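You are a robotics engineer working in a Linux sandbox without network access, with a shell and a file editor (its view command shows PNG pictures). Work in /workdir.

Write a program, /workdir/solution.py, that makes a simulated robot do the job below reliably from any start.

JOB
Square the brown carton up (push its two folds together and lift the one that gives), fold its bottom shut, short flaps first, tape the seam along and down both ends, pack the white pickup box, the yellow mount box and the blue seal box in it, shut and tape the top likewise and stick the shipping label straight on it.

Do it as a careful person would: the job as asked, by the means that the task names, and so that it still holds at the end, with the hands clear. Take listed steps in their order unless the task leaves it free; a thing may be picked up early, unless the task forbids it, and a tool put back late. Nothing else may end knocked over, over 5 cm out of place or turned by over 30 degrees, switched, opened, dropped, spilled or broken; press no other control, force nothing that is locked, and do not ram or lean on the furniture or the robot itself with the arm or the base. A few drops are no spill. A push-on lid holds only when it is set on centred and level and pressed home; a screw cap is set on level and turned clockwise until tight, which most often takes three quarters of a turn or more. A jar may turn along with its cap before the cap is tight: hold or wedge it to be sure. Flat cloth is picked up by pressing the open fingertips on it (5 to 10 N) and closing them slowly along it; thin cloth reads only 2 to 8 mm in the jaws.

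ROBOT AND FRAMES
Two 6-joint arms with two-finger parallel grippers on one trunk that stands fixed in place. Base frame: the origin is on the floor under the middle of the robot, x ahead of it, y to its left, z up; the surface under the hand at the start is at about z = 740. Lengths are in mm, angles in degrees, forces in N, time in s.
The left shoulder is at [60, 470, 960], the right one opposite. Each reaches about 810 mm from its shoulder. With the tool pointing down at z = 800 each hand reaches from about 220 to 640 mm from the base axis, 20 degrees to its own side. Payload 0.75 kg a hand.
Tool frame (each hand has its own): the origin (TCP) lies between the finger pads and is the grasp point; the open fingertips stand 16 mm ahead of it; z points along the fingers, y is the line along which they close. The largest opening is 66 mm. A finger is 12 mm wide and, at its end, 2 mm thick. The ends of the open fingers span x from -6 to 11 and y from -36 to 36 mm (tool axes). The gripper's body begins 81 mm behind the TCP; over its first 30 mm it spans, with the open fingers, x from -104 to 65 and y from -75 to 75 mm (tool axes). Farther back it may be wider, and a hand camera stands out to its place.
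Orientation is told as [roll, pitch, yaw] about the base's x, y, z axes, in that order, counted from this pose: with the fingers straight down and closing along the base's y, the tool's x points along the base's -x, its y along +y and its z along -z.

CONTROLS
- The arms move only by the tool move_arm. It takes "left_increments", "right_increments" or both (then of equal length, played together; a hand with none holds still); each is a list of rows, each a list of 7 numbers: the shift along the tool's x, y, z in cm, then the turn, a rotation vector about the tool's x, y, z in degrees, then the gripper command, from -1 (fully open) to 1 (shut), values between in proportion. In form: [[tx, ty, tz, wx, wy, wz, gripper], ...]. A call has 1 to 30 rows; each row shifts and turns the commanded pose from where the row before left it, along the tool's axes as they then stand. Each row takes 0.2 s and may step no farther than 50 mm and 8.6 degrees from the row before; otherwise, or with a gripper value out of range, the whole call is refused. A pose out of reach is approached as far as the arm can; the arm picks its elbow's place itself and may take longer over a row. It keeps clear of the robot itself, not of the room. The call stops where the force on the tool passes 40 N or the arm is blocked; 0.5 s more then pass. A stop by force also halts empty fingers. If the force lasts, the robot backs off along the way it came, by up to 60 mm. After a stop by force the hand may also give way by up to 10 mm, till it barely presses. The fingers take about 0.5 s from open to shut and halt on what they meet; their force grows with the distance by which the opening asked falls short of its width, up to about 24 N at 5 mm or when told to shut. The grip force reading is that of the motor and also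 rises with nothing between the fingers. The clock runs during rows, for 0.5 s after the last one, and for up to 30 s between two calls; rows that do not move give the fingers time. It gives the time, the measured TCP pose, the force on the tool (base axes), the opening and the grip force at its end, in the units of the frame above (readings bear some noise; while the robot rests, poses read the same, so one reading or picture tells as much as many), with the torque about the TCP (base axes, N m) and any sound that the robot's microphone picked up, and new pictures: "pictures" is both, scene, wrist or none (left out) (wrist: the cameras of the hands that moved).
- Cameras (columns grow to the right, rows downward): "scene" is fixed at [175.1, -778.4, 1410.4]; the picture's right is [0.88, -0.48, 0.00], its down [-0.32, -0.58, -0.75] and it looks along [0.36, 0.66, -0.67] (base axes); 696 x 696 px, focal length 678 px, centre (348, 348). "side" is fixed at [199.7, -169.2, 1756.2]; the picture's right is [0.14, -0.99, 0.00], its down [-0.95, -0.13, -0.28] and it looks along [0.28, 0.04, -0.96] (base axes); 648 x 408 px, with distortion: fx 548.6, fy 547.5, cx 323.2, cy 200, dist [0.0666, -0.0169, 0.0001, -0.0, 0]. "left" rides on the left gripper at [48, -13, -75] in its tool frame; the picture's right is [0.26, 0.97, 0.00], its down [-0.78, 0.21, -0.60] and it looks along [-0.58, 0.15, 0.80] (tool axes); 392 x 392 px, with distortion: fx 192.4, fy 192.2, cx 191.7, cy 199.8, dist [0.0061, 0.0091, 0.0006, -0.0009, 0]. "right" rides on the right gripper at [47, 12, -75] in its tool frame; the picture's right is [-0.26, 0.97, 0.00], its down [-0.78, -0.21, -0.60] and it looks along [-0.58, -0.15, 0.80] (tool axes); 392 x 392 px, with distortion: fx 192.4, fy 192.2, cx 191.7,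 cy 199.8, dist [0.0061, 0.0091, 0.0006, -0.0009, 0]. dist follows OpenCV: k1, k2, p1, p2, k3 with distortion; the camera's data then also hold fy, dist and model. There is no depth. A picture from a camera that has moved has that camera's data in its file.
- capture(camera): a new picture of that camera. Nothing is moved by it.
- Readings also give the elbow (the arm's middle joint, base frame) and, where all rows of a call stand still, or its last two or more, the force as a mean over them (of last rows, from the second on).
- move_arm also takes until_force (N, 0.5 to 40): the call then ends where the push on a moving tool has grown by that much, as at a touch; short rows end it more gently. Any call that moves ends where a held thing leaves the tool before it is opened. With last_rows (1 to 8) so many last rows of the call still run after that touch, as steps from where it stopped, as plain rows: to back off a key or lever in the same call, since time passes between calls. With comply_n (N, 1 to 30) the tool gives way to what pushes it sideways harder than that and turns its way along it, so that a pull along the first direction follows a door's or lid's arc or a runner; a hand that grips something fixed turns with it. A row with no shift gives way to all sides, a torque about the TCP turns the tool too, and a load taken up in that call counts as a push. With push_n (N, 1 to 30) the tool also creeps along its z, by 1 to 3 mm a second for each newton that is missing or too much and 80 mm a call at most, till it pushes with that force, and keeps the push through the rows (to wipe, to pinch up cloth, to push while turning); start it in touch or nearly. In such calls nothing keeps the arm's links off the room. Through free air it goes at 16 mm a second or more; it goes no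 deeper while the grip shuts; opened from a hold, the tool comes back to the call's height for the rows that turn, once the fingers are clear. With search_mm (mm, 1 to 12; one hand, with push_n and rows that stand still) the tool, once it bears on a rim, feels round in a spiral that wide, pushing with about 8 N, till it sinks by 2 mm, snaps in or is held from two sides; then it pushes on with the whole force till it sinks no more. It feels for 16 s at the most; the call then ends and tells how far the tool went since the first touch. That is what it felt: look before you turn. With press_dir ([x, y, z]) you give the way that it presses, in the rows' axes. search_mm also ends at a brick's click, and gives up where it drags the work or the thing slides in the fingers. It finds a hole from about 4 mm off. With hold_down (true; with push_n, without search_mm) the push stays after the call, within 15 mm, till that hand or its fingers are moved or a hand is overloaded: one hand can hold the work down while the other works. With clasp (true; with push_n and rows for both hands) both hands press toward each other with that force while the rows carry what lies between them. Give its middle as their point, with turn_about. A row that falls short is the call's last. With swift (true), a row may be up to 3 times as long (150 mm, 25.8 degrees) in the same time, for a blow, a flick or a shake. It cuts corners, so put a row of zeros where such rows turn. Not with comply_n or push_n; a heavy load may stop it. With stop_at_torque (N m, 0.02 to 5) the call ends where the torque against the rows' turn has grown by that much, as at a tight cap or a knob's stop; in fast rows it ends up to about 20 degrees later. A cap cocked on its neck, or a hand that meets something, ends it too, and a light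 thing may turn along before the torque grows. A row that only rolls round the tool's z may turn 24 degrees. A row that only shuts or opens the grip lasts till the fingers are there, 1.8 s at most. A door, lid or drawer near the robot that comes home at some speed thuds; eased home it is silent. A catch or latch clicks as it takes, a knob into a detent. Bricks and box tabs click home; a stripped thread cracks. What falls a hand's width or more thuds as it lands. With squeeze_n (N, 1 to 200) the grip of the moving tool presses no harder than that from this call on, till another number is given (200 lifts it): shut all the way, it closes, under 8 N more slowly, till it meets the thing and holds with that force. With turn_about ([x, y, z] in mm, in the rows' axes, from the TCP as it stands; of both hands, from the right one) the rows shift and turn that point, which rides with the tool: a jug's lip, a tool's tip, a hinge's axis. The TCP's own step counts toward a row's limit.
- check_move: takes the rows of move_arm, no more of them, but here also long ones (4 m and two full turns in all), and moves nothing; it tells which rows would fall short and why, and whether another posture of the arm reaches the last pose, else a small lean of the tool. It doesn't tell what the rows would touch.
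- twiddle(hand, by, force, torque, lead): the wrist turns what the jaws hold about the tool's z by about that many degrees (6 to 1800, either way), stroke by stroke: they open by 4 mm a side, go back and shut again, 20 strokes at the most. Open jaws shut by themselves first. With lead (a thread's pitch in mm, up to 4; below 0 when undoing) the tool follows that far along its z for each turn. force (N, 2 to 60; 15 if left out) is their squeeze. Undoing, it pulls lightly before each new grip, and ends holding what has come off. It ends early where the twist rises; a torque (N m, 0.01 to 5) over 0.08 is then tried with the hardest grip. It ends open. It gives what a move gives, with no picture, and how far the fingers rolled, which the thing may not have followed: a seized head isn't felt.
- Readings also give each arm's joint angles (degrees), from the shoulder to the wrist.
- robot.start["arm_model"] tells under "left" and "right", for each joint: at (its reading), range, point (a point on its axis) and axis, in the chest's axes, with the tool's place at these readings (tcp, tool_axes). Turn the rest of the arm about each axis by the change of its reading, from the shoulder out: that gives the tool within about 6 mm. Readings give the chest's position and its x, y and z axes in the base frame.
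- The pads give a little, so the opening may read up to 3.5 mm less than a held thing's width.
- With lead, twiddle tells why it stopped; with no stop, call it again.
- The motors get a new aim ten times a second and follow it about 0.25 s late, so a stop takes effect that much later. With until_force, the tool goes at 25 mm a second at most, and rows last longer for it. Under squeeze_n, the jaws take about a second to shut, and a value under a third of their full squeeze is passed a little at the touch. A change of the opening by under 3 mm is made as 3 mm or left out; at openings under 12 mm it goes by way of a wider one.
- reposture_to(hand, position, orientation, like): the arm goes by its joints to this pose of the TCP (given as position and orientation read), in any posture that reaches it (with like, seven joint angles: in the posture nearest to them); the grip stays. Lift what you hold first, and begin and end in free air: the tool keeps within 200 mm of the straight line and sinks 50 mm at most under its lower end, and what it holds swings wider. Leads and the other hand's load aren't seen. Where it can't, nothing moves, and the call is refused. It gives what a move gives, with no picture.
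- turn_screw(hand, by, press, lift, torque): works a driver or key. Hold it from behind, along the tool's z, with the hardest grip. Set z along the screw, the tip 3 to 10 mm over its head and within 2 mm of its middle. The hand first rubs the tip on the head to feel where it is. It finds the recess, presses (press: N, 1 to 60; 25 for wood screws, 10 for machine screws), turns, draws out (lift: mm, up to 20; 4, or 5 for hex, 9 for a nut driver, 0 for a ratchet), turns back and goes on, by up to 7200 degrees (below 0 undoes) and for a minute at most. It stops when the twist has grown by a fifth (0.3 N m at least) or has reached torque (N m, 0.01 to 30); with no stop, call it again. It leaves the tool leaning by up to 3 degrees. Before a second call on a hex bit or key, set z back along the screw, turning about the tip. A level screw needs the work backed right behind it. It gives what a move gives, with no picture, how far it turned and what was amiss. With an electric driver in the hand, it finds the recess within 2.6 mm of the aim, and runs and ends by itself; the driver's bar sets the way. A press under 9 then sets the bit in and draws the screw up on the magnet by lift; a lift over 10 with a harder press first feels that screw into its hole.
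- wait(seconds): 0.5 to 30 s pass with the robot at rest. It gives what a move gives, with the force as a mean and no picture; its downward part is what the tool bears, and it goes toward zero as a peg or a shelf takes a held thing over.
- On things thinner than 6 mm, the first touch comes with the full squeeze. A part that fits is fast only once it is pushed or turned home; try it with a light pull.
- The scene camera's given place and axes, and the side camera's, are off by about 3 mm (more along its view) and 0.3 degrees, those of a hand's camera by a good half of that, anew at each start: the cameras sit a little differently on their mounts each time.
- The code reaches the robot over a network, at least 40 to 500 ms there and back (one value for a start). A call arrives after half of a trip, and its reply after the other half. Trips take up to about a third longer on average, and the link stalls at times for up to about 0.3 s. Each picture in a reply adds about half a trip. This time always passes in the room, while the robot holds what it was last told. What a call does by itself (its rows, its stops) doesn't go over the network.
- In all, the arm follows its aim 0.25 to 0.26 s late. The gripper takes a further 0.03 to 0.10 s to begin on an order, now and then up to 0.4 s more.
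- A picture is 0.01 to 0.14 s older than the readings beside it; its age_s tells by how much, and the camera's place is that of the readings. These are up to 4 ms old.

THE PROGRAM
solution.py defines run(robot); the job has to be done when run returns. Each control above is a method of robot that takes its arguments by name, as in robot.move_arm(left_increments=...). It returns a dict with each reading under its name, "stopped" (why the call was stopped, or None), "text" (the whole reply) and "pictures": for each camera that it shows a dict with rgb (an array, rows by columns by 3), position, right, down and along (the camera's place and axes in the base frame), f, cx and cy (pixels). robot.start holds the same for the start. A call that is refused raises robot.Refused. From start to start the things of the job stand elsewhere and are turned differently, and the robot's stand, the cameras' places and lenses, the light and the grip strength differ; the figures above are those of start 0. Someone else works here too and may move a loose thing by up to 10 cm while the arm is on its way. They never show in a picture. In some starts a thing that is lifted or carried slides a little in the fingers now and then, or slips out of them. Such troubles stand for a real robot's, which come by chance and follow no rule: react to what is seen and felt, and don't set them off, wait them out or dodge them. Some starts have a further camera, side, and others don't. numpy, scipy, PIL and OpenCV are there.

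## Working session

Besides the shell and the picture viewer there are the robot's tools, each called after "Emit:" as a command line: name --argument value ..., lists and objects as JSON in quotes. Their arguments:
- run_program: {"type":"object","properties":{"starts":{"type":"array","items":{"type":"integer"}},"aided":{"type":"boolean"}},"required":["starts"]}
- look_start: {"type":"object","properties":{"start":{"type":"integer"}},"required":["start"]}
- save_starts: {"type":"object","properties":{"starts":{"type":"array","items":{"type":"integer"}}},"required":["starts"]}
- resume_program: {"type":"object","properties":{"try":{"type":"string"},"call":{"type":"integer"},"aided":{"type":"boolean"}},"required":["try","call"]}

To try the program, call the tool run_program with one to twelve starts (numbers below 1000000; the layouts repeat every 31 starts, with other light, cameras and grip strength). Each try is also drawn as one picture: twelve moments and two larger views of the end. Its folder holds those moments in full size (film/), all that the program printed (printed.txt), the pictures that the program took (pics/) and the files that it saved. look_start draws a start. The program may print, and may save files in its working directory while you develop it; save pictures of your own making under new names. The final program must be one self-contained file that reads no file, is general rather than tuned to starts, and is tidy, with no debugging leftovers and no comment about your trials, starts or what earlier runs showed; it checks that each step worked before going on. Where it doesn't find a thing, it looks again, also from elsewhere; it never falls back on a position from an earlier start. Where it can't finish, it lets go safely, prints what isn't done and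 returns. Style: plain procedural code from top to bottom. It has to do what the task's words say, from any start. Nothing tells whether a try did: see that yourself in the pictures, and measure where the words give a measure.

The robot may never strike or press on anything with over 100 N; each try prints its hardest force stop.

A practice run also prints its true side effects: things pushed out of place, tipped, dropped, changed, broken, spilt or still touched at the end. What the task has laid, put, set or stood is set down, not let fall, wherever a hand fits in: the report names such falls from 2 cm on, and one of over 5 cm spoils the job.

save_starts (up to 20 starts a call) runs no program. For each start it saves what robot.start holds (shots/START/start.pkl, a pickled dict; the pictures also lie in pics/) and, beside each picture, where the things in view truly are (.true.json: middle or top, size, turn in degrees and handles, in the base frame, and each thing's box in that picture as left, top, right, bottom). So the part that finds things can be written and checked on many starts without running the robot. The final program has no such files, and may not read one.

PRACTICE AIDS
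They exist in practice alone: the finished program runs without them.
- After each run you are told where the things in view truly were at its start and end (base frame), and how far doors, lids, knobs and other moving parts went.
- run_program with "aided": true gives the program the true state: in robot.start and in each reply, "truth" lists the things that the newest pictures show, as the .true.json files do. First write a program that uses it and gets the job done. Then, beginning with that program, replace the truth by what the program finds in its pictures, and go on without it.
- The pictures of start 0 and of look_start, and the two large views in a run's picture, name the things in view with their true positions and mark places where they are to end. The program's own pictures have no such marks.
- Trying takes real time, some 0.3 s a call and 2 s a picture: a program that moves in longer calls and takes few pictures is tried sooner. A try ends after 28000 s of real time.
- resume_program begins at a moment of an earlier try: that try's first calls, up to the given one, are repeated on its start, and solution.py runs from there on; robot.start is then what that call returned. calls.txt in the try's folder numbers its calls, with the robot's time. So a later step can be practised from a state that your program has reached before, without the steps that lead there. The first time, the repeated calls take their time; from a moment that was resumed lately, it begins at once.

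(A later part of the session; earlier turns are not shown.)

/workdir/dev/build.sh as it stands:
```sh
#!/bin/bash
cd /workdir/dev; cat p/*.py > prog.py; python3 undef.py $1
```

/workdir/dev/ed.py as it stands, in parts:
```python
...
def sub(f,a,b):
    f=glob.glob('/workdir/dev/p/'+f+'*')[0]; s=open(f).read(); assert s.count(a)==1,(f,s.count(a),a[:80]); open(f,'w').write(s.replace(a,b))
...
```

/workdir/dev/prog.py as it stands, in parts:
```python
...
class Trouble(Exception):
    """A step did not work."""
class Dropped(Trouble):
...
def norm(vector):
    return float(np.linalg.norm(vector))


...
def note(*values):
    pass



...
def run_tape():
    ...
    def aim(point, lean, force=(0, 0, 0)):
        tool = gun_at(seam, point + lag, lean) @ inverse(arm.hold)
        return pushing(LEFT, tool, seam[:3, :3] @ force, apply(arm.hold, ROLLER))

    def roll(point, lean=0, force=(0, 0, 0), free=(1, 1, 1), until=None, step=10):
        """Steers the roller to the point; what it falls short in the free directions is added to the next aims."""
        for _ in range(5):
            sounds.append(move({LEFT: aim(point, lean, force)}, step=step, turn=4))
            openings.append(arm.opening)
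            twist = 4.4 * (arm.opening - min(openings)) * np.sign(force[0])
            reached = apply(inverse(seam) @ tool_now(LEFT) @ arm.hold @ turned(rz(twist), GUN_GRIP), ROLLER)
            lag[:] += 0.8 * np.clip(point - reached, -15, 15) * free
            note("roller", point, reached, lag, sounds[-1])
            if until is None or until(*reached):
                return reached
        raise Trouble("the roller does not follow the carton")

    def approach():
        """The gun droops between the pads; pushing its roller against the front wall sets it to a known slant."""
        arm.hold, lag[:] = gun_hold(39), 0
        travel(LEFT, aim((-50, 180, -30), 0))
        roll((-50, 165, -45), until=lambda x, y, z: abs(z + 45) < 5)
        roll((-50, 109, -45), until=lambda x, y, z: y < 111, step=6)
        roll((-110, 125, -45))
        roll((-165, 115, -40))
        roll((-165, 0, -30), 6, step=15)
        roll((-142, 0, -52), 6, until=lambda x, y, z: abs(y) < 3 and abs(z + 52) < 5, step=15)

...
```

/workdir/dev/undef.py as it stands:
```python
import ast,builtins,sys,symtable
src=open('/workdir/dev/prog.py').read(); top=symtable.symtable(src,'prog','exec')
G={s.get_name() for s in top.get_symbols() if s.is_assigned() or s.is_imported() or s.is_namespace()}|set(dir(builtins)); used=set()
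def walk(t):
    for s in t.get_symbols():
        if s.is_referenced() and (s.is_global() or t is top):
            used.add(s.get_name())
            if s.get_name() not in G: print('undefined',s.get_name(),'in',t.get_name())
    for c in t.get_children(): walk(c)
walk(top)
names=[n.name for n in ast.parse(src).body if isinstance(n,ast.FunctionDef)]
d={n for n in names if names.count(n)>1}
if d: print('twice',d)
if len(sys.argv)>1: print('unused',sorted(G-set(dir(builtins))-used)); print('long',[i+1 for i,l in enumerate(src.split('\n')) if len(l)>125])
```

```bash
cd /workdir; cat dev/p/0_geometry.py dev/p/1_0motion.py
```

```text
"""Erects a flat carton, tapes its bottom, packs three boxes, tapes its top and labels it.

Lengths are in mm, angles in degrees and forces in N. Poses are 4x4 matrices in the base frame.
Everything is found with the two hand cameras, after the arms have been calibrated on the flat carton.
"""
import re
from contextlib import suppress
from itertools import product
from types import SimpleNamespace

import cv2
import numpy as np
from scipy.ndimage import gaussian_filter, map_coordinates
from scipy.spatial import cKDTree
from scipy.spatial.transform import Rotation


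class Trouble(Exception):
    """A step did not work."""


class Dropped(Trouble):
    """A thing slipped out of the fingers."""


# ---------------------------------------------------------------- geometry

X, Y, Z = np.eye(3)


def sin(angle):
    return np.sin(np.radians(angle))


def cos(angle):
    return np.cos(np.radians(angle))


def wrap(angle, period=360):
    return (angle + period / 2) % period - period / 2


def bearing(vector):
    return np.degrees(np.arctan2(vector[1], vector[0]))


def norm(vector):
    return float(np.linalg.norm(vector))


def unit(vector):
    return np.asarray(vector, float) / norm(vector)


def rx(angle):
    c, s = cos(angle), sin(angle)
    return np.array([[1, 0, 0], [0, c, -s], [0, s, c]])


def ry(angle):
    c, s = cos(angle), sin(angle)
    return np.array([[c, 0, s], [0, 1, 0], [-s, 0, c]])


def rz(angle):
    c, s = cos(angle), sin(angle)
    return np.array([[c, -s, 0], [s, c, 0], [0, 0, 1]])


def rotation(vector):
    return cv2.Rodrigues(np.radians(np.asarray(vector, float)))[0]


def rotation_vector(matrix):
    return Rotation.from_matrix(matrix).as_rotvec(degrees=True)


def axes(z, y):
    """The orientation with this z axis whose y axis is nearest to y."""
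    z = unit(z)
    y = unit(y - z * np.dot(y, z))
    return np.column_stack([np.cross(y, z), y, z])


def pose(position=(0, 0, 0), orientation=np.eye(3)):
    matrix = np.eye(4)
    matrix[:3, :3], matrix[:3, 3] = orientation, position
    return matrix


def turned(orientation, about=(0, 0, 0)):
    return pose(about - orientation @ about, orientation)


def inverse(frame):
    return pose(-frame[:3, :3].T @ frame[:3, 3], frame[:3, :3].T)


def shifted(frame, shift):
    return pose(frame[:3, 3] + shift, frame[:3, :3])


def apply(frame, points):
    return np.asarray(points, float) @ frame[:3, :3].T + frame[:3, 3]


def blend(a, b, share):
    turn = rotation_vector(a[:3, :3].T @ b[:3, :3])
    return pose(a[:3, 3] + (b[:3, 3] - a[:3, 3]) * share, a[:3, :3] @ rotation(turn * share))


def shares(count):
    return np.arange(1, count + 1) / count


# A solid is a cuboid, given as the pose of its middle and its half sizes.
CORNERS = np.array(list(product((-1, 1), repeat=3)), float)
EDGES = np.array([(a, b) for a in range(8) for b in range(a) if np.abs(CORNERS[a] - CORNERS[b]).sum() == 2])


def cuboid(low, high, frame=np.eye(4)):
    return frame @ pose(np.add(low, high) / 2), np.abs(np.subtract(high, low)) / 2


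def placed(frame, solids):
    return [(frame @ middle, half) for middle, half in solids]


def corners(solids):
    return np.array([apply(middle, CORNERS * half) for middle, half in solids])


def wire(solids, spacing):
    """Points along the edges of the solids."""
    return np.vstack([np.linspace(box[a], box[b], int(norm(box[a] - box[b]) / spacing) + 2)
                      for box in corners(solids) for a, b in EDGES])


def gap(points, solids):
    """The least distance of the points from the solids; below zero where one is inside."""
    least = 999.0
    for middle, half in solids:
        out = np.abs((points - middle[:3, 3]) @ middle[:3, :3]) - half
        least = min(least, (np.linalg.norm(np.maximum(out, 0), axis=1) + np.minimum(out.max(1), 0)).min())
    return least


# ---------------------------------------------------------------- the arms' build

LEFT, RIGHT = SIDES = ("left", "right")
OTHER = {LEFT: RIGHT, RIGHT: LEFT}
SIGN = {LEFT: -1, RIGHT: 1}
SHOULDER = {LEFT: np.array([60.0, 470, 960]), RIGHT: np.array([60.0, -470, 960])}
UPPER_ARM, FOREARM, HAND = np.array([60.0, 0, 300]), 300.0, 199.7
REACH = norm(UPPER_ARM) + FOREARM
LIMITS = np.array([[-175, 175], [-104, 70], [2, 178], [-175, 175], [-105, 126], [-175, 175]], float)
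STIFFNESS = np.array([70, 230, 350, 55, 200, 10.0])  # N m per radian
HAND_WEIGHT = np.array([0, 8.5, 7.5, 4, 4, 0])  # the weight at the hand that each joint's motor does not allow for
FRICTION = np.array([0.05, 0.45, 0.25, 0.1, 0.1, 0.1])  # the angle by which each joint trails its aim
TOOL_AXES = np.array([[0, 0, 1.0], [0, 1, 0], [-1, 0, 0]])
DOWN = np.diag([-1.0, 1, -1])
OPEN = 66.0
mounting = {side: np.eye(4) for side in SIDES}  # how far each arm stands off its nominal place

# Points of the hand, in the tool's frame.
TIP, PAD, TIP_EDGE = np.array([3.5, 0, 16]), np.array([3.5, 0, 10]), np.array([9.5, 0, 16])
HAND_BODY = np.vstack([
    wire([cuboid((-43, -75, -102), (27, 75, -81)), cuboid((36, -24, -95), (62, 24, -68)),
          cuboid((-123, -33, -137), (-60, 33, -93))], 10),
    wire([cuboid((-45, -32, -170), (28, 32, -102)), cuboid((-28, -28, -225), (28, 28, -170))], 28)])
FINGER = np.vstack([np.vstack([np.linspace(tip, (x, y, -50), 10), np.linspace((x, y, -58), (x, y, -74), 3)])
                    for tip, x, y in (((-2.5, 0, 16), -33, 0), ((9.5, 0, 16), 26, 0),
                                      ((-2.5, 2, 16), -33, 27), ((9.5, 2, 16), 26, 27))])


def hand_points(opening):
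    finger = FINGER + Y * opening / 2
    return np.vstack([HAND_BODY, finger, finger * (1, -1, 1)])


def chain(side, joints):
    """The tool's pose, and a point on each joint's axis with that axis."""
    s = SIGN[side]
    waist = rz(s * joints[0])
    upper = waist @ ry(joints[1])
    fore = upper @ ry(joints[2] - 90)
    rolled = fore @ rx(s * joints[3])
    bent = rolled @ ry(joints[4])
    elbow = SHOULDER[side] + upper @ UPPER_ARM
    wrist = elbow + FOREARM * fore[:, 0]
    tool = pose(wrist + HAND * bent[:, 0], bent @ rx(s * joints[5]) @ TOOL_AXES)
    points = np.array([SHOULDER[side], SHOULDER[side], elbow, wrist, wrist, wrist])
    spindles = np.array([s * Z, waist[:, 1], waist[:, 1], s * fore[:, 0], rolled[:, 1], s * bent[:, 0]])
    return mounting[side] @ tool, apply(mounting[side], points), spindles


def tool_pose(side, joints):
    return chain(side, joints)[0]


def joints_for(side, tool, near=None):
    """The joint angles for a tool pose, or None where it is too far away."""
    s, tool = SIGN[side], inverse(mounting[side]) @ tool
    wrist = apply(tool, -HAND * Z) - SHOULDER[side]
    out, span, upper = norm(wrist[:2]), norm(wrist), norm(UPPER_ARM)
    if span > REACH - 0.5:
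        return None
    inner = np.degrees(np.arccos(min(1, (upper ** 2 + span ** 2 - FOREARM ** 2) / (2 * upper * span))))
    rise = bearing((out, wrist[2])) + inner
    shoulder = bearing(UPPER_ARM[::2]) - rise
    pitch = -bearing((out - upper * cos(rise), wrist[2] - upper * sin(rise)))
    m = (rz(bearing(wrist)) @ ry(pitch)).T @ tool[:3, :3] @ TOOL_AXES.T
    bend, roll, spin = np.degrees(np.arccos(np.clip(m[0, 0], -1, 1))), bearing((-m[2, 0], m[1, 0])), bearing(m[0, :0:-1])
    both = [np.array([s * bearing(wrist), shoulder, pitch + 90 - shoulder,
                      s * wrap(roll + flip), way * bend, s * wrap(spin + flip)]) for flip, way in ((0, 1), (180, -1))]
    if near is None:
        return both[0] if abs(both[0][3]) < 125 else both[1]
    return min((near + wrap(joints - near) for joints in both), key=lambda joints: np.abs(joints - near).sum())


def margin(joints):
    """How far the joints are from their limits."""
    return -99.0 if joints is None else np.minimum(joints - LIMITS[:, 0], LIMITS[:, 1] - joints).min()


def aimed(point, z, y, at=TIP):
    """The tool pose with these z and y axes that puts the hand's point `at` on `point`."""
    orientation = axes(z, y)
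    return pose(point - orientation @ at, orientation)


def leaning(point, tilt, towards, roll=0, at=TIP):
    """The tool pose that points `tilt` off straight down, at the bearing `towards`, with `at` on `point`."""
    orientation = rz(towards) @ ry(-tilt) @ DOWN @ rz(roll)
    return pose(point - orientation @ at, orientation)


def eased(side, tool, spare=12, most=64):
    """The pose, leant towards the shoulder about the fingertips as far as the reach needs."""
    tip = apply(tool, TIP)
    hinge = np.cross(unit((tip - SHOULDER[side]) * (1, 1, 0)), Z)
    for angle in range(most):
        leant = turned(rotation(hinge * angle), tip) @ tool
        if norm(apply(inverse(mounting[side]) @ leant, -HAND * Z) - SHOULDER[side]) < REACH - spare:
            return leant
    return tool


# ---------------------------------------------------------------- moving the arms

TABLE = 740.0
FIXTURES = {"stand": cuboid((-420, -700, 735), (178, 700, 835)), "table": cuboid((-500, -1500, 640), (1500, 1500, TABLE))}
REST = np.array([5.0, -15, 85, 0, 100, 5])

# What is known of the arms and of the things on the table; run() fills these in.
world = SimpleNamespace(robot=None)
arms = {}
things = {}


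def say(text):
    print(text, flush=True)


def take_readings(reply):
    for side, arm in arms.items():
        if side + "_position" in reply:
            turn = Rotation.from_euler("xyz", reply[side + "_orientation"], degrees=True).as_matrix()
            coarse = np.delete(reply[side + "_joint angles"], 2)
            fine = joints_for(side, mounting[side] @ pose(reply[side + "_position"], turn @ DOWN), coarse)
            arm.read = fine if fine is not None and np.abs(fine - coarse).max() < 1.5 else coarse
            arm.opening = reply[side + "_opening"]
    return reply


def ask(control, **arguments):
    try:
        return take_readings(getattr(world.robot, control)(**arguments))
    except world.robot.Refused as why:
        raise Trouble(str(why)) from None


def check_grips():
    """Fingers that have shut on nothing have lost what they held; it lies about where the hand is."""
    for side, arm in arms.items():
        if arm.opening < arm.least:
            name = arm.held
            if name:
                things[name].frame = on_table(*place_of(tool_now(side) @ arm.hold))
            arm.held, arm.load, arm.least = None, None, -1
            raise Dropped(f"the {name or 'flap'} slipped out of the {side} hand")


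def joints_now(side):
    return arms[side].read + arms[side].offset


def joints_aimed(side):
    return arms[side].sent + arms[side].offset


def tool_now(side):
    return tool_pose(side, joints_now(side))


def tool_aimed(side):
    return tool_pose(side, joints_aimed(side))


def posture_for(side, tool, later=()):
    """The posture for a pose, with the wrist turned so that the later poses keep the joints off their limits."""
    def room(joints):
        least = margin(joints)
        for pose_ahead in later:
            joints = joints_for(side, eased(side, pose_ahead, 2), joints)
            least = min(least, margin(joints))
        return min(least, 25)

    joints = joints_for(side, tool)
    if joints is not None:
        joints = max(joints, wrap(joints * (1, 1, 1, 1, -1, 1) + (0, 0, 0, 180, 0, 180)), key=room)
    if margin(joints) < 0:
        raise Trouble(f"the {side} hand cannot reach {np.round(tool[:3, 3])}")
    return joints


def order_for(side, joints):
    """The pose to tell the robot for these readings of the joints."""
    return inverse(mounting[side]) @ tool_pose(side, joints)


def orders_for(side, poses):
    """What to tell the robot so that the hand goes through the poses, despite its sag and the joints' friction."""
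    arm, orders = arms[side], []
    joints, way = arm.sent, arm.way
    for goal in poses:
        before, joints = joints, joints_for(side, eased(side, goal, 2, 15), joints + arm.offset)
        if joints is None or margin(joints - arm.offset) < 0:
            raise Trouble(f"the {side} hand cannot reach {np.round(goal[:3, 3])}")
        tool, points, spindles = chain(side, joints)
        torques = HAND_WEIGHT * (np.cross(spindles, apply(tool, -100 * Z) - points) @ Z)
        if arm.held == GUN:
            torques += GUN_WEIGHT * (np.cross(spindles, apply(tool @ arm.hold, GUN_MIDDLE) - points) @ Z)
        joints = joints - arm.offset
        way = np.clip(way + (joints - before) / 0.2, -1, 1)
        orders.append(order_for(side, joints + np.degrees(torques / 1000 / STIFFNESS) + way * FRICTION))
    return orders, joints, way


def apart(a, b, step, turn):
    return max(norm(b[:3, 3] - a[:3, 3]) / step, norm(rotation_vector(a[:3, :3].T @ b[:3, :3])) / turn)


def divided(stages, step, turn):
    """The stages from the second on, with as many between them as keeps the steps and turns this small."""
    return [{side: blend(a[side], b[side], share) for side in a} for a, b in zip(stages, stages[1:])
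            for share in shares(int(max(apart(a[side], b[side], step, turn) for side in a)) + 1)]


def rows_for(side, orders):
    steps = [inverse(a[side]) @ b[side] for a, b in zip(orders, orders[1:])]
    return [[*(step[:3, 3] / 10).tolist(), *rotation_vector(step[:3, :3]).tolist(), 1 - 2 * arms[side].jaws / OPEN]
            for step in steps]


def move(*stages, step=30, turn=7, pause=0, **options):
    """Moves through the stages, each a pose for one hand or both, and gives what was heard on the way."""
    sides, heard, done, shortfalls = list(stages[0]), "", 0, 0
    path = divided([{side: tool_aimed(side) for side in sides}, *stages], step, turn) + [stages[-1]] * pause
    plans = {side: orders_for(side, [stage[side] for stage in path]) for side in sides}
    orders = [{side: arms[side].told for side in sides}]
    orders += divided(orders + [{side: plans[side][0][k] for side in sides} for k in range(len(path))], 49, 8.4)
    while done < len(orders) - 1:
        part = orders[done:done + 31]
        reply = ask("move_arm", **{side + "_increments": rows_for(side, part) for side in sides}, **options)
        heard += str(reply.get("heard") or "")
        short = [int(re.search(r"\d+", text)[0]) for key, text in reply.items() if "out of reach" in key]
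        shortfalls += bool(short)
        if reply["stopped"] or shortfalls > 4:
            stand_still(sides)
            check_grips()
            # Card that only lay between open fingers also counts as a held thing when it leaves them.
            if "held thing" not in (reply["stopped"] or ""):
                raise Trouble(reply["stopped"] or "a hand cannot follow its way")
            rest_of_path = path[min(nearest(path, tool_now) + 1, len(path) - 1):]
            return heard + move(*rest_of_path, step=step + 1, turn=turn + 0.1, **options)
        if short:
            done += min(short) + nearest(part[min(short):], lambda side: order_for(side, arms[side].read))
            done = min(done + 1, len(orders) - 1)
            note("short", short, done, len(orders))
            for side in sides:
                restate(side, [order[side] for order in orders[:done + 1]])
        else:
            done += len(part) - 1
    for side in sides:
        arm = arms[side]
        arm.told, arm.way = orders[-1][side], plans[side][2]
        arm.sent = joints_for(side, tool_pose(side, plans[side][1]), arm.read)
    check_grips()
    return heard


def nearest(stages, pose_of):
    return int(np.argmin([sum(apart(pose_of(side), stage[side], 10, 3) for side in stage) for stage in stages]))


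def stand_still(sides):
    """After a stop, the robot aims at where the hands are."""
    for side in sides:
        arm = arms[side]
        arm.sent, arm.told, arm.way = arm.read.copy(), order_for(side, arm.read), np.zeros(6)


def restate(side, orders=None):
    """Tells the robot the hand's aim outright: the last of the orders, in the posture that they lead to.

    Steps that are added up let the aim wander, and can lose their way where the wrist is straight.
    """
    arm = arms[side]
    joints = arm.sent
    for order in orders or [arm.told]:
        joints = joints_for(side, eased(side, mounting[side] @ order, 1), joints)
    turn = Rotation.from_matrix(order[:3, :3] @ DOWN).as_euler("xyz", degrees=True)
    try:
        ask("reposture_to", hand=side, position=order[:3, 3].tolist(), orientation=turn.tolist(),
            like=np.insert(joints, 2, 0).tolist())
    except Trouble as why:
        note("restate refused", str(why)[:80])
        ask("wait", seconds=0.5)


def settle(goals, within=1.5, tries=2):
    """Takes out the sag and the friction by which the soft arms fall short of their aim."""
    for _ in range(tries):
        better = {}
        for side, goal in goals.items():
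            joints = joints_for(side, goal, joints_now(side))
            if norm(goal[:3, 3] - tool_now(side)[:3, 3]) > within and joints is not None:
                better[side] = tool_pose(side, joints_aimed(side) + joints - joints_now(side))
        if better:
            move(better)


def near(goals, within):
    return all(norm(apply(goal, TIP) - apply(tool_now(side), TIP)) < within for side, goal in goals.items())


def go(*stages, **options):
    move(*stages, **options)
    settle(stages[-1])


def pushing(side, tool, force, at=TIP):
    """The aim that makes the soft arm push with this force at the hand's point `at` when it stands at `tool`."""
    tool = eased(side, tool, 6, 15)
    joints = joints_for(side, tool, joints_aimed(side))
    if joints is None:
        raise Trouble(f"the {side} hand cannot reach {np.round(tool[:3, 3])}")
    _, points, spindles = chain(side, joints)
    torques = np.cross(spindles, apply(tool, at) - points) @ force / 1000
    return tool_pose(side, joints + np.degrees(torques / STIFFNESS))


def jaws(sides, opening, squeeze=200):
    for side in sides:
        arms[side].jaws, arms[side].least = float(np.clip(opening, 0, OPEN)), -1
    move({side: tool_aimed(side) for side in sides}, pause=2, squeeze_n=squeeze)


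def grip(sides, width, squeeze=200):
    """Shuts the fingers, and tells whether they hold something about that wide."""
    jaws(sides, 0, squeeze)
    held = all(0.72 * width < arms[side].opening + 1.5 < width + 6 for side in sides)
    for side in sides if held else ():
        arms[side].least = max(arms[side].opening - 8, 0.8)
    return held


def raised(goals, height):
    return {side: shifted(goal, height * Z) for side, goal in goals.items()}


def withdraw(sides, shift):
    move({side: eased(side, shifted(tool_aimed(side), shift), 2) for side in sides})


def obstacles(but=()):
    known = [solid for name, thing in things.items() if name not in but and thing.frame is not None
             for solid in placed(thing.frame, thing.solids)]
    return known + world.doubtful + [solid for name, solid in FIXTURES.items() if name not in but]


def arm_points(side, joints):
    """Points of the hand with its load, and points along the middle of the arm's links."""
    tool, points, _ = chain(side, joints)
    hand = hand_points(max(arms[side].opening, arms[side].jaws))
    if arms[side].load is not None:
        hand = np.vstack([hand, arms[side].load])
    return apply(tool, hand), np.vstack([np.linspace(points[2], points[3], 12), np.linspace(points[1], points[2], 8)])


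def clearance(side, postures, solids, other=None):
    """The least room that the arm has in these postures, from the solids and from the other arm."""
    hand, links = (np.vstack(part) for part in zip(*(arm_points(side, joints) for joints in postures)))
    far_hand, far_links = map(cKDTree, arm_points(OTHER[side], joints_now(OTHER[side]) if other is None else other))
    room = [gap(hand, solids), gap(links, solids) - 30]
    for tree, points, thickness in ((far_hand, hand, 0), (far_hand, links, 30), (far_links, hand, 30), (far_links, links, 60)):
        room.append(tree.query(points, distance_upper_bound=thickness + 60)[0].min() - thickness)
    return min(room)


def between(a, b):
    return [a + (b - a) * share for share in shares(int(np.abs(b - a).max() / 4.5) + 1)]


def room_for(stages, but=()):
    """The least room that the arms have in the stages, from their joints' limits and from everything known."""
    solids, least = obstacles(but), 999
    for stage in stages:
        postures = {side: joints_for(side, tool) for side, tool in stage.items()}
        least = min(least, *(4 * (margin(joints) - 3) for joints in postures.values()))
        if least < 0:
            break
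        least = min(least, *(clearance(side, [joints], solids, postures.get(OTHER[side], REST))
                             for side, joints in postures.items()))
    return least


def travel(side, goal, but=(), want=25):
    """Takes a hand to a pose, or to a posture, by a way that keeps clear of everything known."""
    start, end = joints_aimed(side), goal if goal.ndim == 1 else posture_for(side, goal)
    solids = obstacles(but)
    if clearance(side, [end], solids) < 2:
        raise Trouble(f"the {side} hand has no room where it is to go")
    want = min(want, clearance(side, [start, end], solids) - 2)

    def retreats(joints):
        tool = tool_pose(side, joints)
        back = unit((SHOULDER[side] - tool[:3, 3]) * (1, 1, 0))
        shifts = (60 * Z, 140 * Z, 90 * (back + Z), 200 * back + 130 * Z, 100 * back + 240 * Z, -70 * tool[:3, 2])
        vias = [joints_for(side, eased(side, shifted(tool, shift)), joints) for shift in shifts]
        return [[]] + [[via] for via in vias if margin(via) > 6]

    routes = [[start, *a, *middle, *b, end] for a in retreats(start) for b in retreats(end) for middle in ([], [REST])]
    known, best, most = {}, None, -999
    for route in sorted(routes, key=lambda r: np.abs(np.diff(r, axis=0)).max(1).sum()):
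        room = 999
        for a, b in zip(route, route[1:]):
            if room > most:
                key = a.tobytes() + b.tobytes()
                if key not in known:
                    known[key] = clearance(side, between(a, b), solids)
                room = min(room, known[key])
        if room > most:
            best, most = route, room
        if most >= want:
            break
    if most < min(want, 4):
        raise Trouble(f"the {side} hand finds no free way")
    move(*({side: tool_pose(side, joints)} for a, b in zip(best, best[1:]) for joints in between(a, b)), step=46, turn=8.2)
    restate(side)


def rest(*sides):
    for side in sides:
        if np.abs(joints_aimed(side) - REST).max() > 8:
            travel(side, REST)


def bring(stage, *later):
    """Takes both hands to their poses, with the wrists turned as suits the later stages, and the freer hand first."""
    postures = {side: posture_for(side, tool, [ahead[side] for ahead in later]) for side, tool in stage.items()}
    for side in sorted(stage, key=lambda side: -clearance(side, [postures[side]], [])):
        if clearance(side, [postures[side]], []) < 25:
            rest(OTHER[side])
        travel(side, postures[side])


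def wake(robot):
    vars(world).update(robot=robot, packed=[], doubtful=[], home_of_gun=None, label="on its feeder")
    things.clear()
    for side in SIDES:
        mounting[side] = np.eye(4)
        arms[side] = SimpleNamespace(offset=np.zeros(6), held=None, load=None, jaws=OPEN, least=-1)
    take_readings(robot.start)
    stand_still(SIDES)
    for side, arm in arms.items():
        arm.lens = arm.mount = inverse(tool_now(side)) @ camera_in(robot.start["pictures"][side])
```

```bash
cd /workdir; cat dev/p/4_handling.py dev/p/9_run.py
```

```text
# ---------------------------------------------------------------- picking up and putting down

GRIP_DEPTH = 13
GUN_HANDLE, GUN_GRIP = 22, np.array([-48.0, -20, 24])


def gun_hold(droop=40):
    """The gun's frame in the tool's; it is gripped at a slant, and can pivot between the pads."""
    return pose(orientation=ry(-droop) @ np.diag([1.0, -1, -1])) @ pose(-GUN_GRIP)


def holds_for(name):
    """The ways to hold a thing, each as its frame in the tool's frame."""
    if name == GUN:
        return [gun_hold()]
    length, width, height = BOXES[name]
    hold = pose((TIP[0] + (length - width) / 8, 0, TIP[2] - GRIP_DEPTH + height), DOWN)
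    return [hold @ pose(orientation=rz(turn)) for turn in range(0, 360, 90 if length == width else 180)]


def grasp_room(name, side, frame, hold):
    tool = frame @ inverse(hold)
    return room_for([{side: tool}, {side: shifted(tool, 45 * Z)}], [name, "table"])


def over(side, tool, height):
    return eased(side, shifted(tool, height * Z))


def pick(name, side, later=lambda hold: 999):
    """Takes a thing up; later(hold) tells how much room that hold leaves where the thing is to go."""
    thing, arm = things[name], arms[side]
    width = GUN_HANDLE if name == GUN else BOXES[name][1]
    jaws([side], OPEN)
    for _ in range(4):
        inspect(name, side)
        hold = max(holds_for(name), key=lambda hold: min(grasp_room(name, side, thing.frame, hold), later(hold)))
        tool = thing.frame @ inverse(hold)
        travel(side, over(side, tool, 70))
        go({side: shifted(tool, (45 if name == GUN else 32) * Z)}, step=15)
        middle = thing.frame[:2, 3]
        frame = locate(name, [snapshot(side)], (middle - 200, middle + 200), 0.45)
        if frame is not None and norm(frame[:2, 3] - middle) < 10:
            tool = min((frame @ inverse(other) for other in holds_for(name)), key=lambda other: apart(other, tool, 1, 1))
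            go({side: shifted(tool, 25 * Z)}, step=10)
            lower(side, tool)
            if tool_now(side)[2, 3] < tool[2, 3] + 7:
                if grip([side], width, 200 if name == GUN else 10):
                    arm.held, arm.hold, arm.origin = name, hold, tool @ hold
                    arm.load, thing.frame = apply(hold, wire(thing.solids, 15)), None
                    if name == GUN and world.home_of_gun is None:
                        world.home_of_gun = arm.origin
                    move({side: over(side, tool, 60)}, step=10)
                    return
                jaws([side], OPEN)
        move({side: over(side, tool, 70)}, step=20)
    raise Trouble(f"the {name} could not be gripped")


def lower(side, tool):
    """Takes the hand straight to a pose near by, with the allowance for sag that its aim has now."""
    move({side: shifted(tool, tool_aimed(side)[:3, 3] - tool_now(side)[:3, 3])}, step=7)


def carry(name, side, use, later=lambda hold: 999):
    """Takes a thing up, unless it is in the hand, and uses it; where it slips out, takes it up again."""
    for tries_left in (2, 1, 0):
        try:
            if arms[side].held is None:
                pick(name, side, later)
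            return use()
        except Dropped as why:
            if not tries_left:
                raise
            say(f"Taking it up again: {why}.")
            withdraw([side], 50 * Z)


def let_go(side, opening=OPEN):
    arm = arms[side]
    things[arm.held].frame = on_table(*place_of(tool_now(side) @ arm.hold))
    arm.held = arm.load = None
    jaws([side], opening)


def put(side, frame):
    """Sets the held thing down on the table."""
    arm = arms[side]
    tool = frame @ inverse(arm.hold)
    travel(side, over(side, tool, 100 if arm.held == GUN else 70))
    go({side: shifted(tool, (60 if arm.held == GUN else 20) * Z)}, step=15)
    move({side: tool}, step=8)
    if tool_now(side)[2, 3] > tool[2, 3] + 3:
        lower(side, shifted(tool, -2 * Z))
    let_go(side)
    move({side: shifted(tool, 35 * Z)}, {side: over(side, tool, 80)}, step=15)


def free_place(name, side, zones):
    """The nearest place for a thing that is on the table, out of the zones, and where the hand can get at it."""
    thing, solids = things[name], obstacles([name, "table"]) + zones
    x, y, yaw = place_of(thing.frame)
    outline_of_thing, choice = wire(thing.solids, 25), []
    turns = range(-45, 46, 15) if name == GUN else (0, 45, 90, 135)
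    for spot in product(range(200, 660, 20), range(-640, 641, 20), yaw + np.array(turns)):
        if 180 < norm(spot[:2] - SHOULDER[side][:2]) < 530 and inside_table(spot) > 45:
            choice.append((norm(np.subtract(spot, (x, y, yaw))), spot))
    for room, (_, spot) in product((28, 12), sorted(choice)):
        frame = on_table(*spot)
        if (gap(apply(frame, outline_of_thing), solids) > room
                and min(map(inside_table, footprint(frame, thing.solids))) > 10
                and max(grasp_room(name, side, frame, hold) for hold in holds_for(name)) > room / 2):
            return frame
    raise Trouble(f"there is no free place for the {name}")


def clear(zones):
    """Moves the boxes and the gun that are in the zones out of them."""
    for name in (GUN, *BOXES):
        thing = things[name]
        if name not in world.packed and gap(apply(thing.frame, wire(thing.solids, 10)), zones) < 0:
            side = LEFT if name == GUN else side_of(thing.frame[:2, 3] + (0, 100))
            rest(OTHER[side])
            frame = free_place(name, side, zones)
            carry(name, side, lambda: put(side, frame), lambda hold: grasp_room(name, side, frame, hold))


# ---------------------------------------------------------------- the job

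def work_zones():
    """The room that the carton and the hands need while it stands."""
    return placed(on_table(*world.spot, 0), [*disc((0, 0), 160, 0, 300, 4), cuboid((-90, -260, 30), (110, 260, 300))])


def squaring_zones(start, place):
    """The room that the flat carton needs on its way, and the hands at its folds."""
    flat = [cuboid((-195, -136, 0), (195, 136, 300))]
    return ([zone for step in np.linspace(start, place, 6) for zone in placed(on_table(*step), flat)]
            + placed(on_table(*place), [cuboid((-330, -75, 0), (330, 95, 300))]))


def make_room():
    """Chooses where to work, and moves what is in the way there."""
    start = place_of(things[CARTON].frame)
    start[2] = ACROSS + wrap(start[2] - ACROSS)
    edge = 400 - inside_table((400, 0))
    x = max(edge + 85, 378)
    world.spot = np.array([x, SHOULDER[LEFT][1] - np.sqrt(565 ** 2 - (x - SHOULDER[LEFT][0]) ** 2)])
    movable, choice, least = [GUN, *BOXES], [], max(edge + 100, 405)
    for x, y, world.dodge in product(least + np.array([0, 15, 30]), range(-105, 31, 15), (0, 25)):
        place = np.array([x, y, ACROSS])
        fold = left_fold(place, FLAT)
        room = min(room_for([{RIGHT: at_right_fold(fold, LONG + SHORT + 15, 0)}], [CARTON, "table", *movable]),
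                   gap(apply(on_table(*place), wire(FLAT_SHAPE, 40)), obstacles([CARTON, "table", *movable])) + 10)
        zones = squaring_zones(start, place) + work_zones()
        moves = sum(gap(apply(things[name].frame, wire(things[name].solids, 30)), zones) < 0 for name in movable)
        cost = 20 * max(0, 22 - room) + 50 * moves + norm(place - start) / 4 + 1.5 * max(y + 95, 0) + x + 2 * world.dodge
        choice.append((cost, place, world.dodge))
    _, world.flat_place, world.dodge = min(choice, key=lambda entry: entry[0])
    note("plan", round(edge), world.spot, start, world.flat_place, world.dodge)
    clear(squaring_zones(start, world.flat_place) + work_zones())


def turn_over():
    if is_shut(OPEN_END):
        tip_over()
    stand_up()


def put_gun_back():
    gun, home = things[GUN], world.home_of_gun
    if apart(gun.frame, home, 20, 12) > 1:
        for shift in (0, 60, 120, 180, 240):
            spot = world.spot - (0, shift)
            frame = carton_frame((*spot, ACROSS), True, things[CARTON].solids) if shift else things[CARTON].frame
            if gap(apply(home, wire(gun.solids, 15)), placed(frame, things[CARTON].solids)) > 20:
                break
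        if shift:
            turn_to(ACROSS, spot)
        rest(RIGHT)
        carry(GUN, LEFT, lambda: put(LEFT, home))


STEPS = [("find the things", find_things), ("make room", make_room), ("square the carton up", square_up),
         ("stand it bottom up", stand_up), ("shut and tape its bottom", shut_and_tape), ("turn it over", turn_over),
         ("pack the boxes", pack_boxes), ("shut and tape its top", shut_and_tape), ("stick the label on", stick_label),
         ("put the tape gun back", put_gun_back), ("take the hands away", lambda: rest(*SIDES))]


def free_hands():
    """Takes the push off both hands, lets go of card, backs them off and puts back what they hold."""
    if CARTON in things:
        world.doubtful = [solid for state in things[CARTON].others for solid in solids_of(state)]
    for side, arm in arms.items():
        with suppress(Trouble):
            move({side: tool_now(side)}, step=10)
            if arm.held is None and arm.opening > arm.jaws + 1.5:
                jaws([side], arm.opening + 30)
    for side, arm in arms.items():
        for shift in (40 * (Z if arm.held else -tool_aimed(side)[:3, 2]), 60 * Z, 60 * Z, 60 * Z):
            if clearance(side, [joints_now(side)], obstacles()) < 25:
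                with suppress(Trouble):
                    withdraw([side], shift)
    for side in sorted(SIDES, key=lambda side: arms[side].held is not None):
        arm = arms[side]
        if arm.held:
            arm.hold = gun_hold() if arm.held == GUN else arm.hold
            put(side, arm.origin)
        rest(side)


def accomplish(what, step):
    """Does a step; where it goes wrong, frees the hands, sees what has become of the carton and goes on from there."""
    for attempt in range(4):
        try:
            if attempt:
                free_hands()
                if CARTON in things:
                    measure_carton(in_doubt=True)
            step()
            return True
        except Trouble as why:
            say(f"Could not {what}: {why}.")
    return False


def run(robot):
    wake(robot)
    for number, (what, step) in enumerate(STEPS):
        if not accomplish(what, step):
            with suppress(Trouble):
                free_hands()
            say("Not done: " + ", ".join(what for what, _ in STEPS[number:]) + ".")
            return
    say("The carton is packed, taped and labelled.")
```

```bash
cd /workdir/dev; cat ed.py; cat dall; cat > /tmp/e.py <<'E'
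from ed import *
sub('7_','''            lag[:] += 0.8 * np.clip(point - reached, -15, 15) * free
            note("roller", point, reached, lag, sounds[-1])
            if until is None or until(*reached):
                return reached
        raise Trouble("the roller does not follow the carton")
''','''            miss = (point - reached) * free
            lag[:] += 0.7 * np.clip(miss, -15, 15)
            note("roller", point, reached, lag, sounds[-1])
            if until is None or until(*reached):
                break
        else:
            if norm(miss) > 14:
                raise Trouble("the roller does not follow the carton")
        return reached
''')
sub('7_','aim((-50, 180, -30), 0)','aim((-50, 172, -5), 0)')
sub('7_','until=lambda x, y, z: abs(y) < 3 and abs(z + 52) < 5','until=lambda x, y, z: abs(y) < 3 and abs(z + 52) < 7')
E
PYTHONPATH=. python3 /tmp/e.py; ./build.sh; python3 dryrun.py 7 | tail -20
```

```text
import re,glob
def sub(f,a,b):
    f=glob.glob('/workdir/dev/p/'+f+'*')[0]; s=open(f).read(); assert s.count(a)==1,(f,s.count(a),a[:80]); open(f,'w').write(s.replace(a,b))
def put(code):
    """replace top-level functions by name wherever they are"""
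    for part in re.split(r'\n\n\n(?=def )',code.strip('\n')):
        name=re.match(r'def (\w+)',part).group(1); hit=0
        for f in sorted(glob.glob('/workdir/dev/p/*.py')):
            s=open(f).read(); m=re.search(r'^def %s\(.*?\n(?=\n*(?:[^\s)]|\Z))'%name,s,re.S|re.M)
            if m: open(f,'w').write(s[:m.start()]+part.rstrip('\n')+'\n'+s[m.end():]); hit+=1; last=f; prev=name
        if not hit:
            s=open(last).read(); m=re.search(r'^def %s\(.*?\n(?=\n*(?:[^\s)]|\Z))'%prev,s,re.S|re.M); open(last,'w').write(s[:m.end()]+'\n\n'+part.rstrip('\n')+'\n'+s[m.end():]); prev=name
def drop(name):
    for f in sorted(glob.glob('/workdir/dev/p/*.py')):
        s=open(f).read(); m=re.search(r'^def %s\(.*?\n(?=[^\s)]|\Z)'%name,s,re.S|re.M)
        if m: open(f,'w').write(s[:m.start()]+s[m.end():])
#!/bin/bash
cd /workdir/dev; (python3 dryrun.py 0 1 4 5 7 8 9 10 11 12 15 > /tmp/a.txt & python3 dryrun.py 16 20 21 22 23 24 25 26 28 30 > /tmp/b.txt; wait; cat /tmp/a.txt /tmp/b.txt) > /tmp/c.txt; echo ok: $(grep " ok " /tmp/c.txt | cut -d' ' -f1); grep FAIL /tmp/c.txt | cut -c1-200 | head -6
7 ok sim 1499 cpu 15 283 [378.   3.] [460.   0. -90.] [405.  15. -90.] 25 30 0 3.404228562547356
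    travel right 4 [ 53.  -8. 120. -32.   1.  91.]
    travel left 3 [ 64. -17. 141.  58.  -0. -48.]
```

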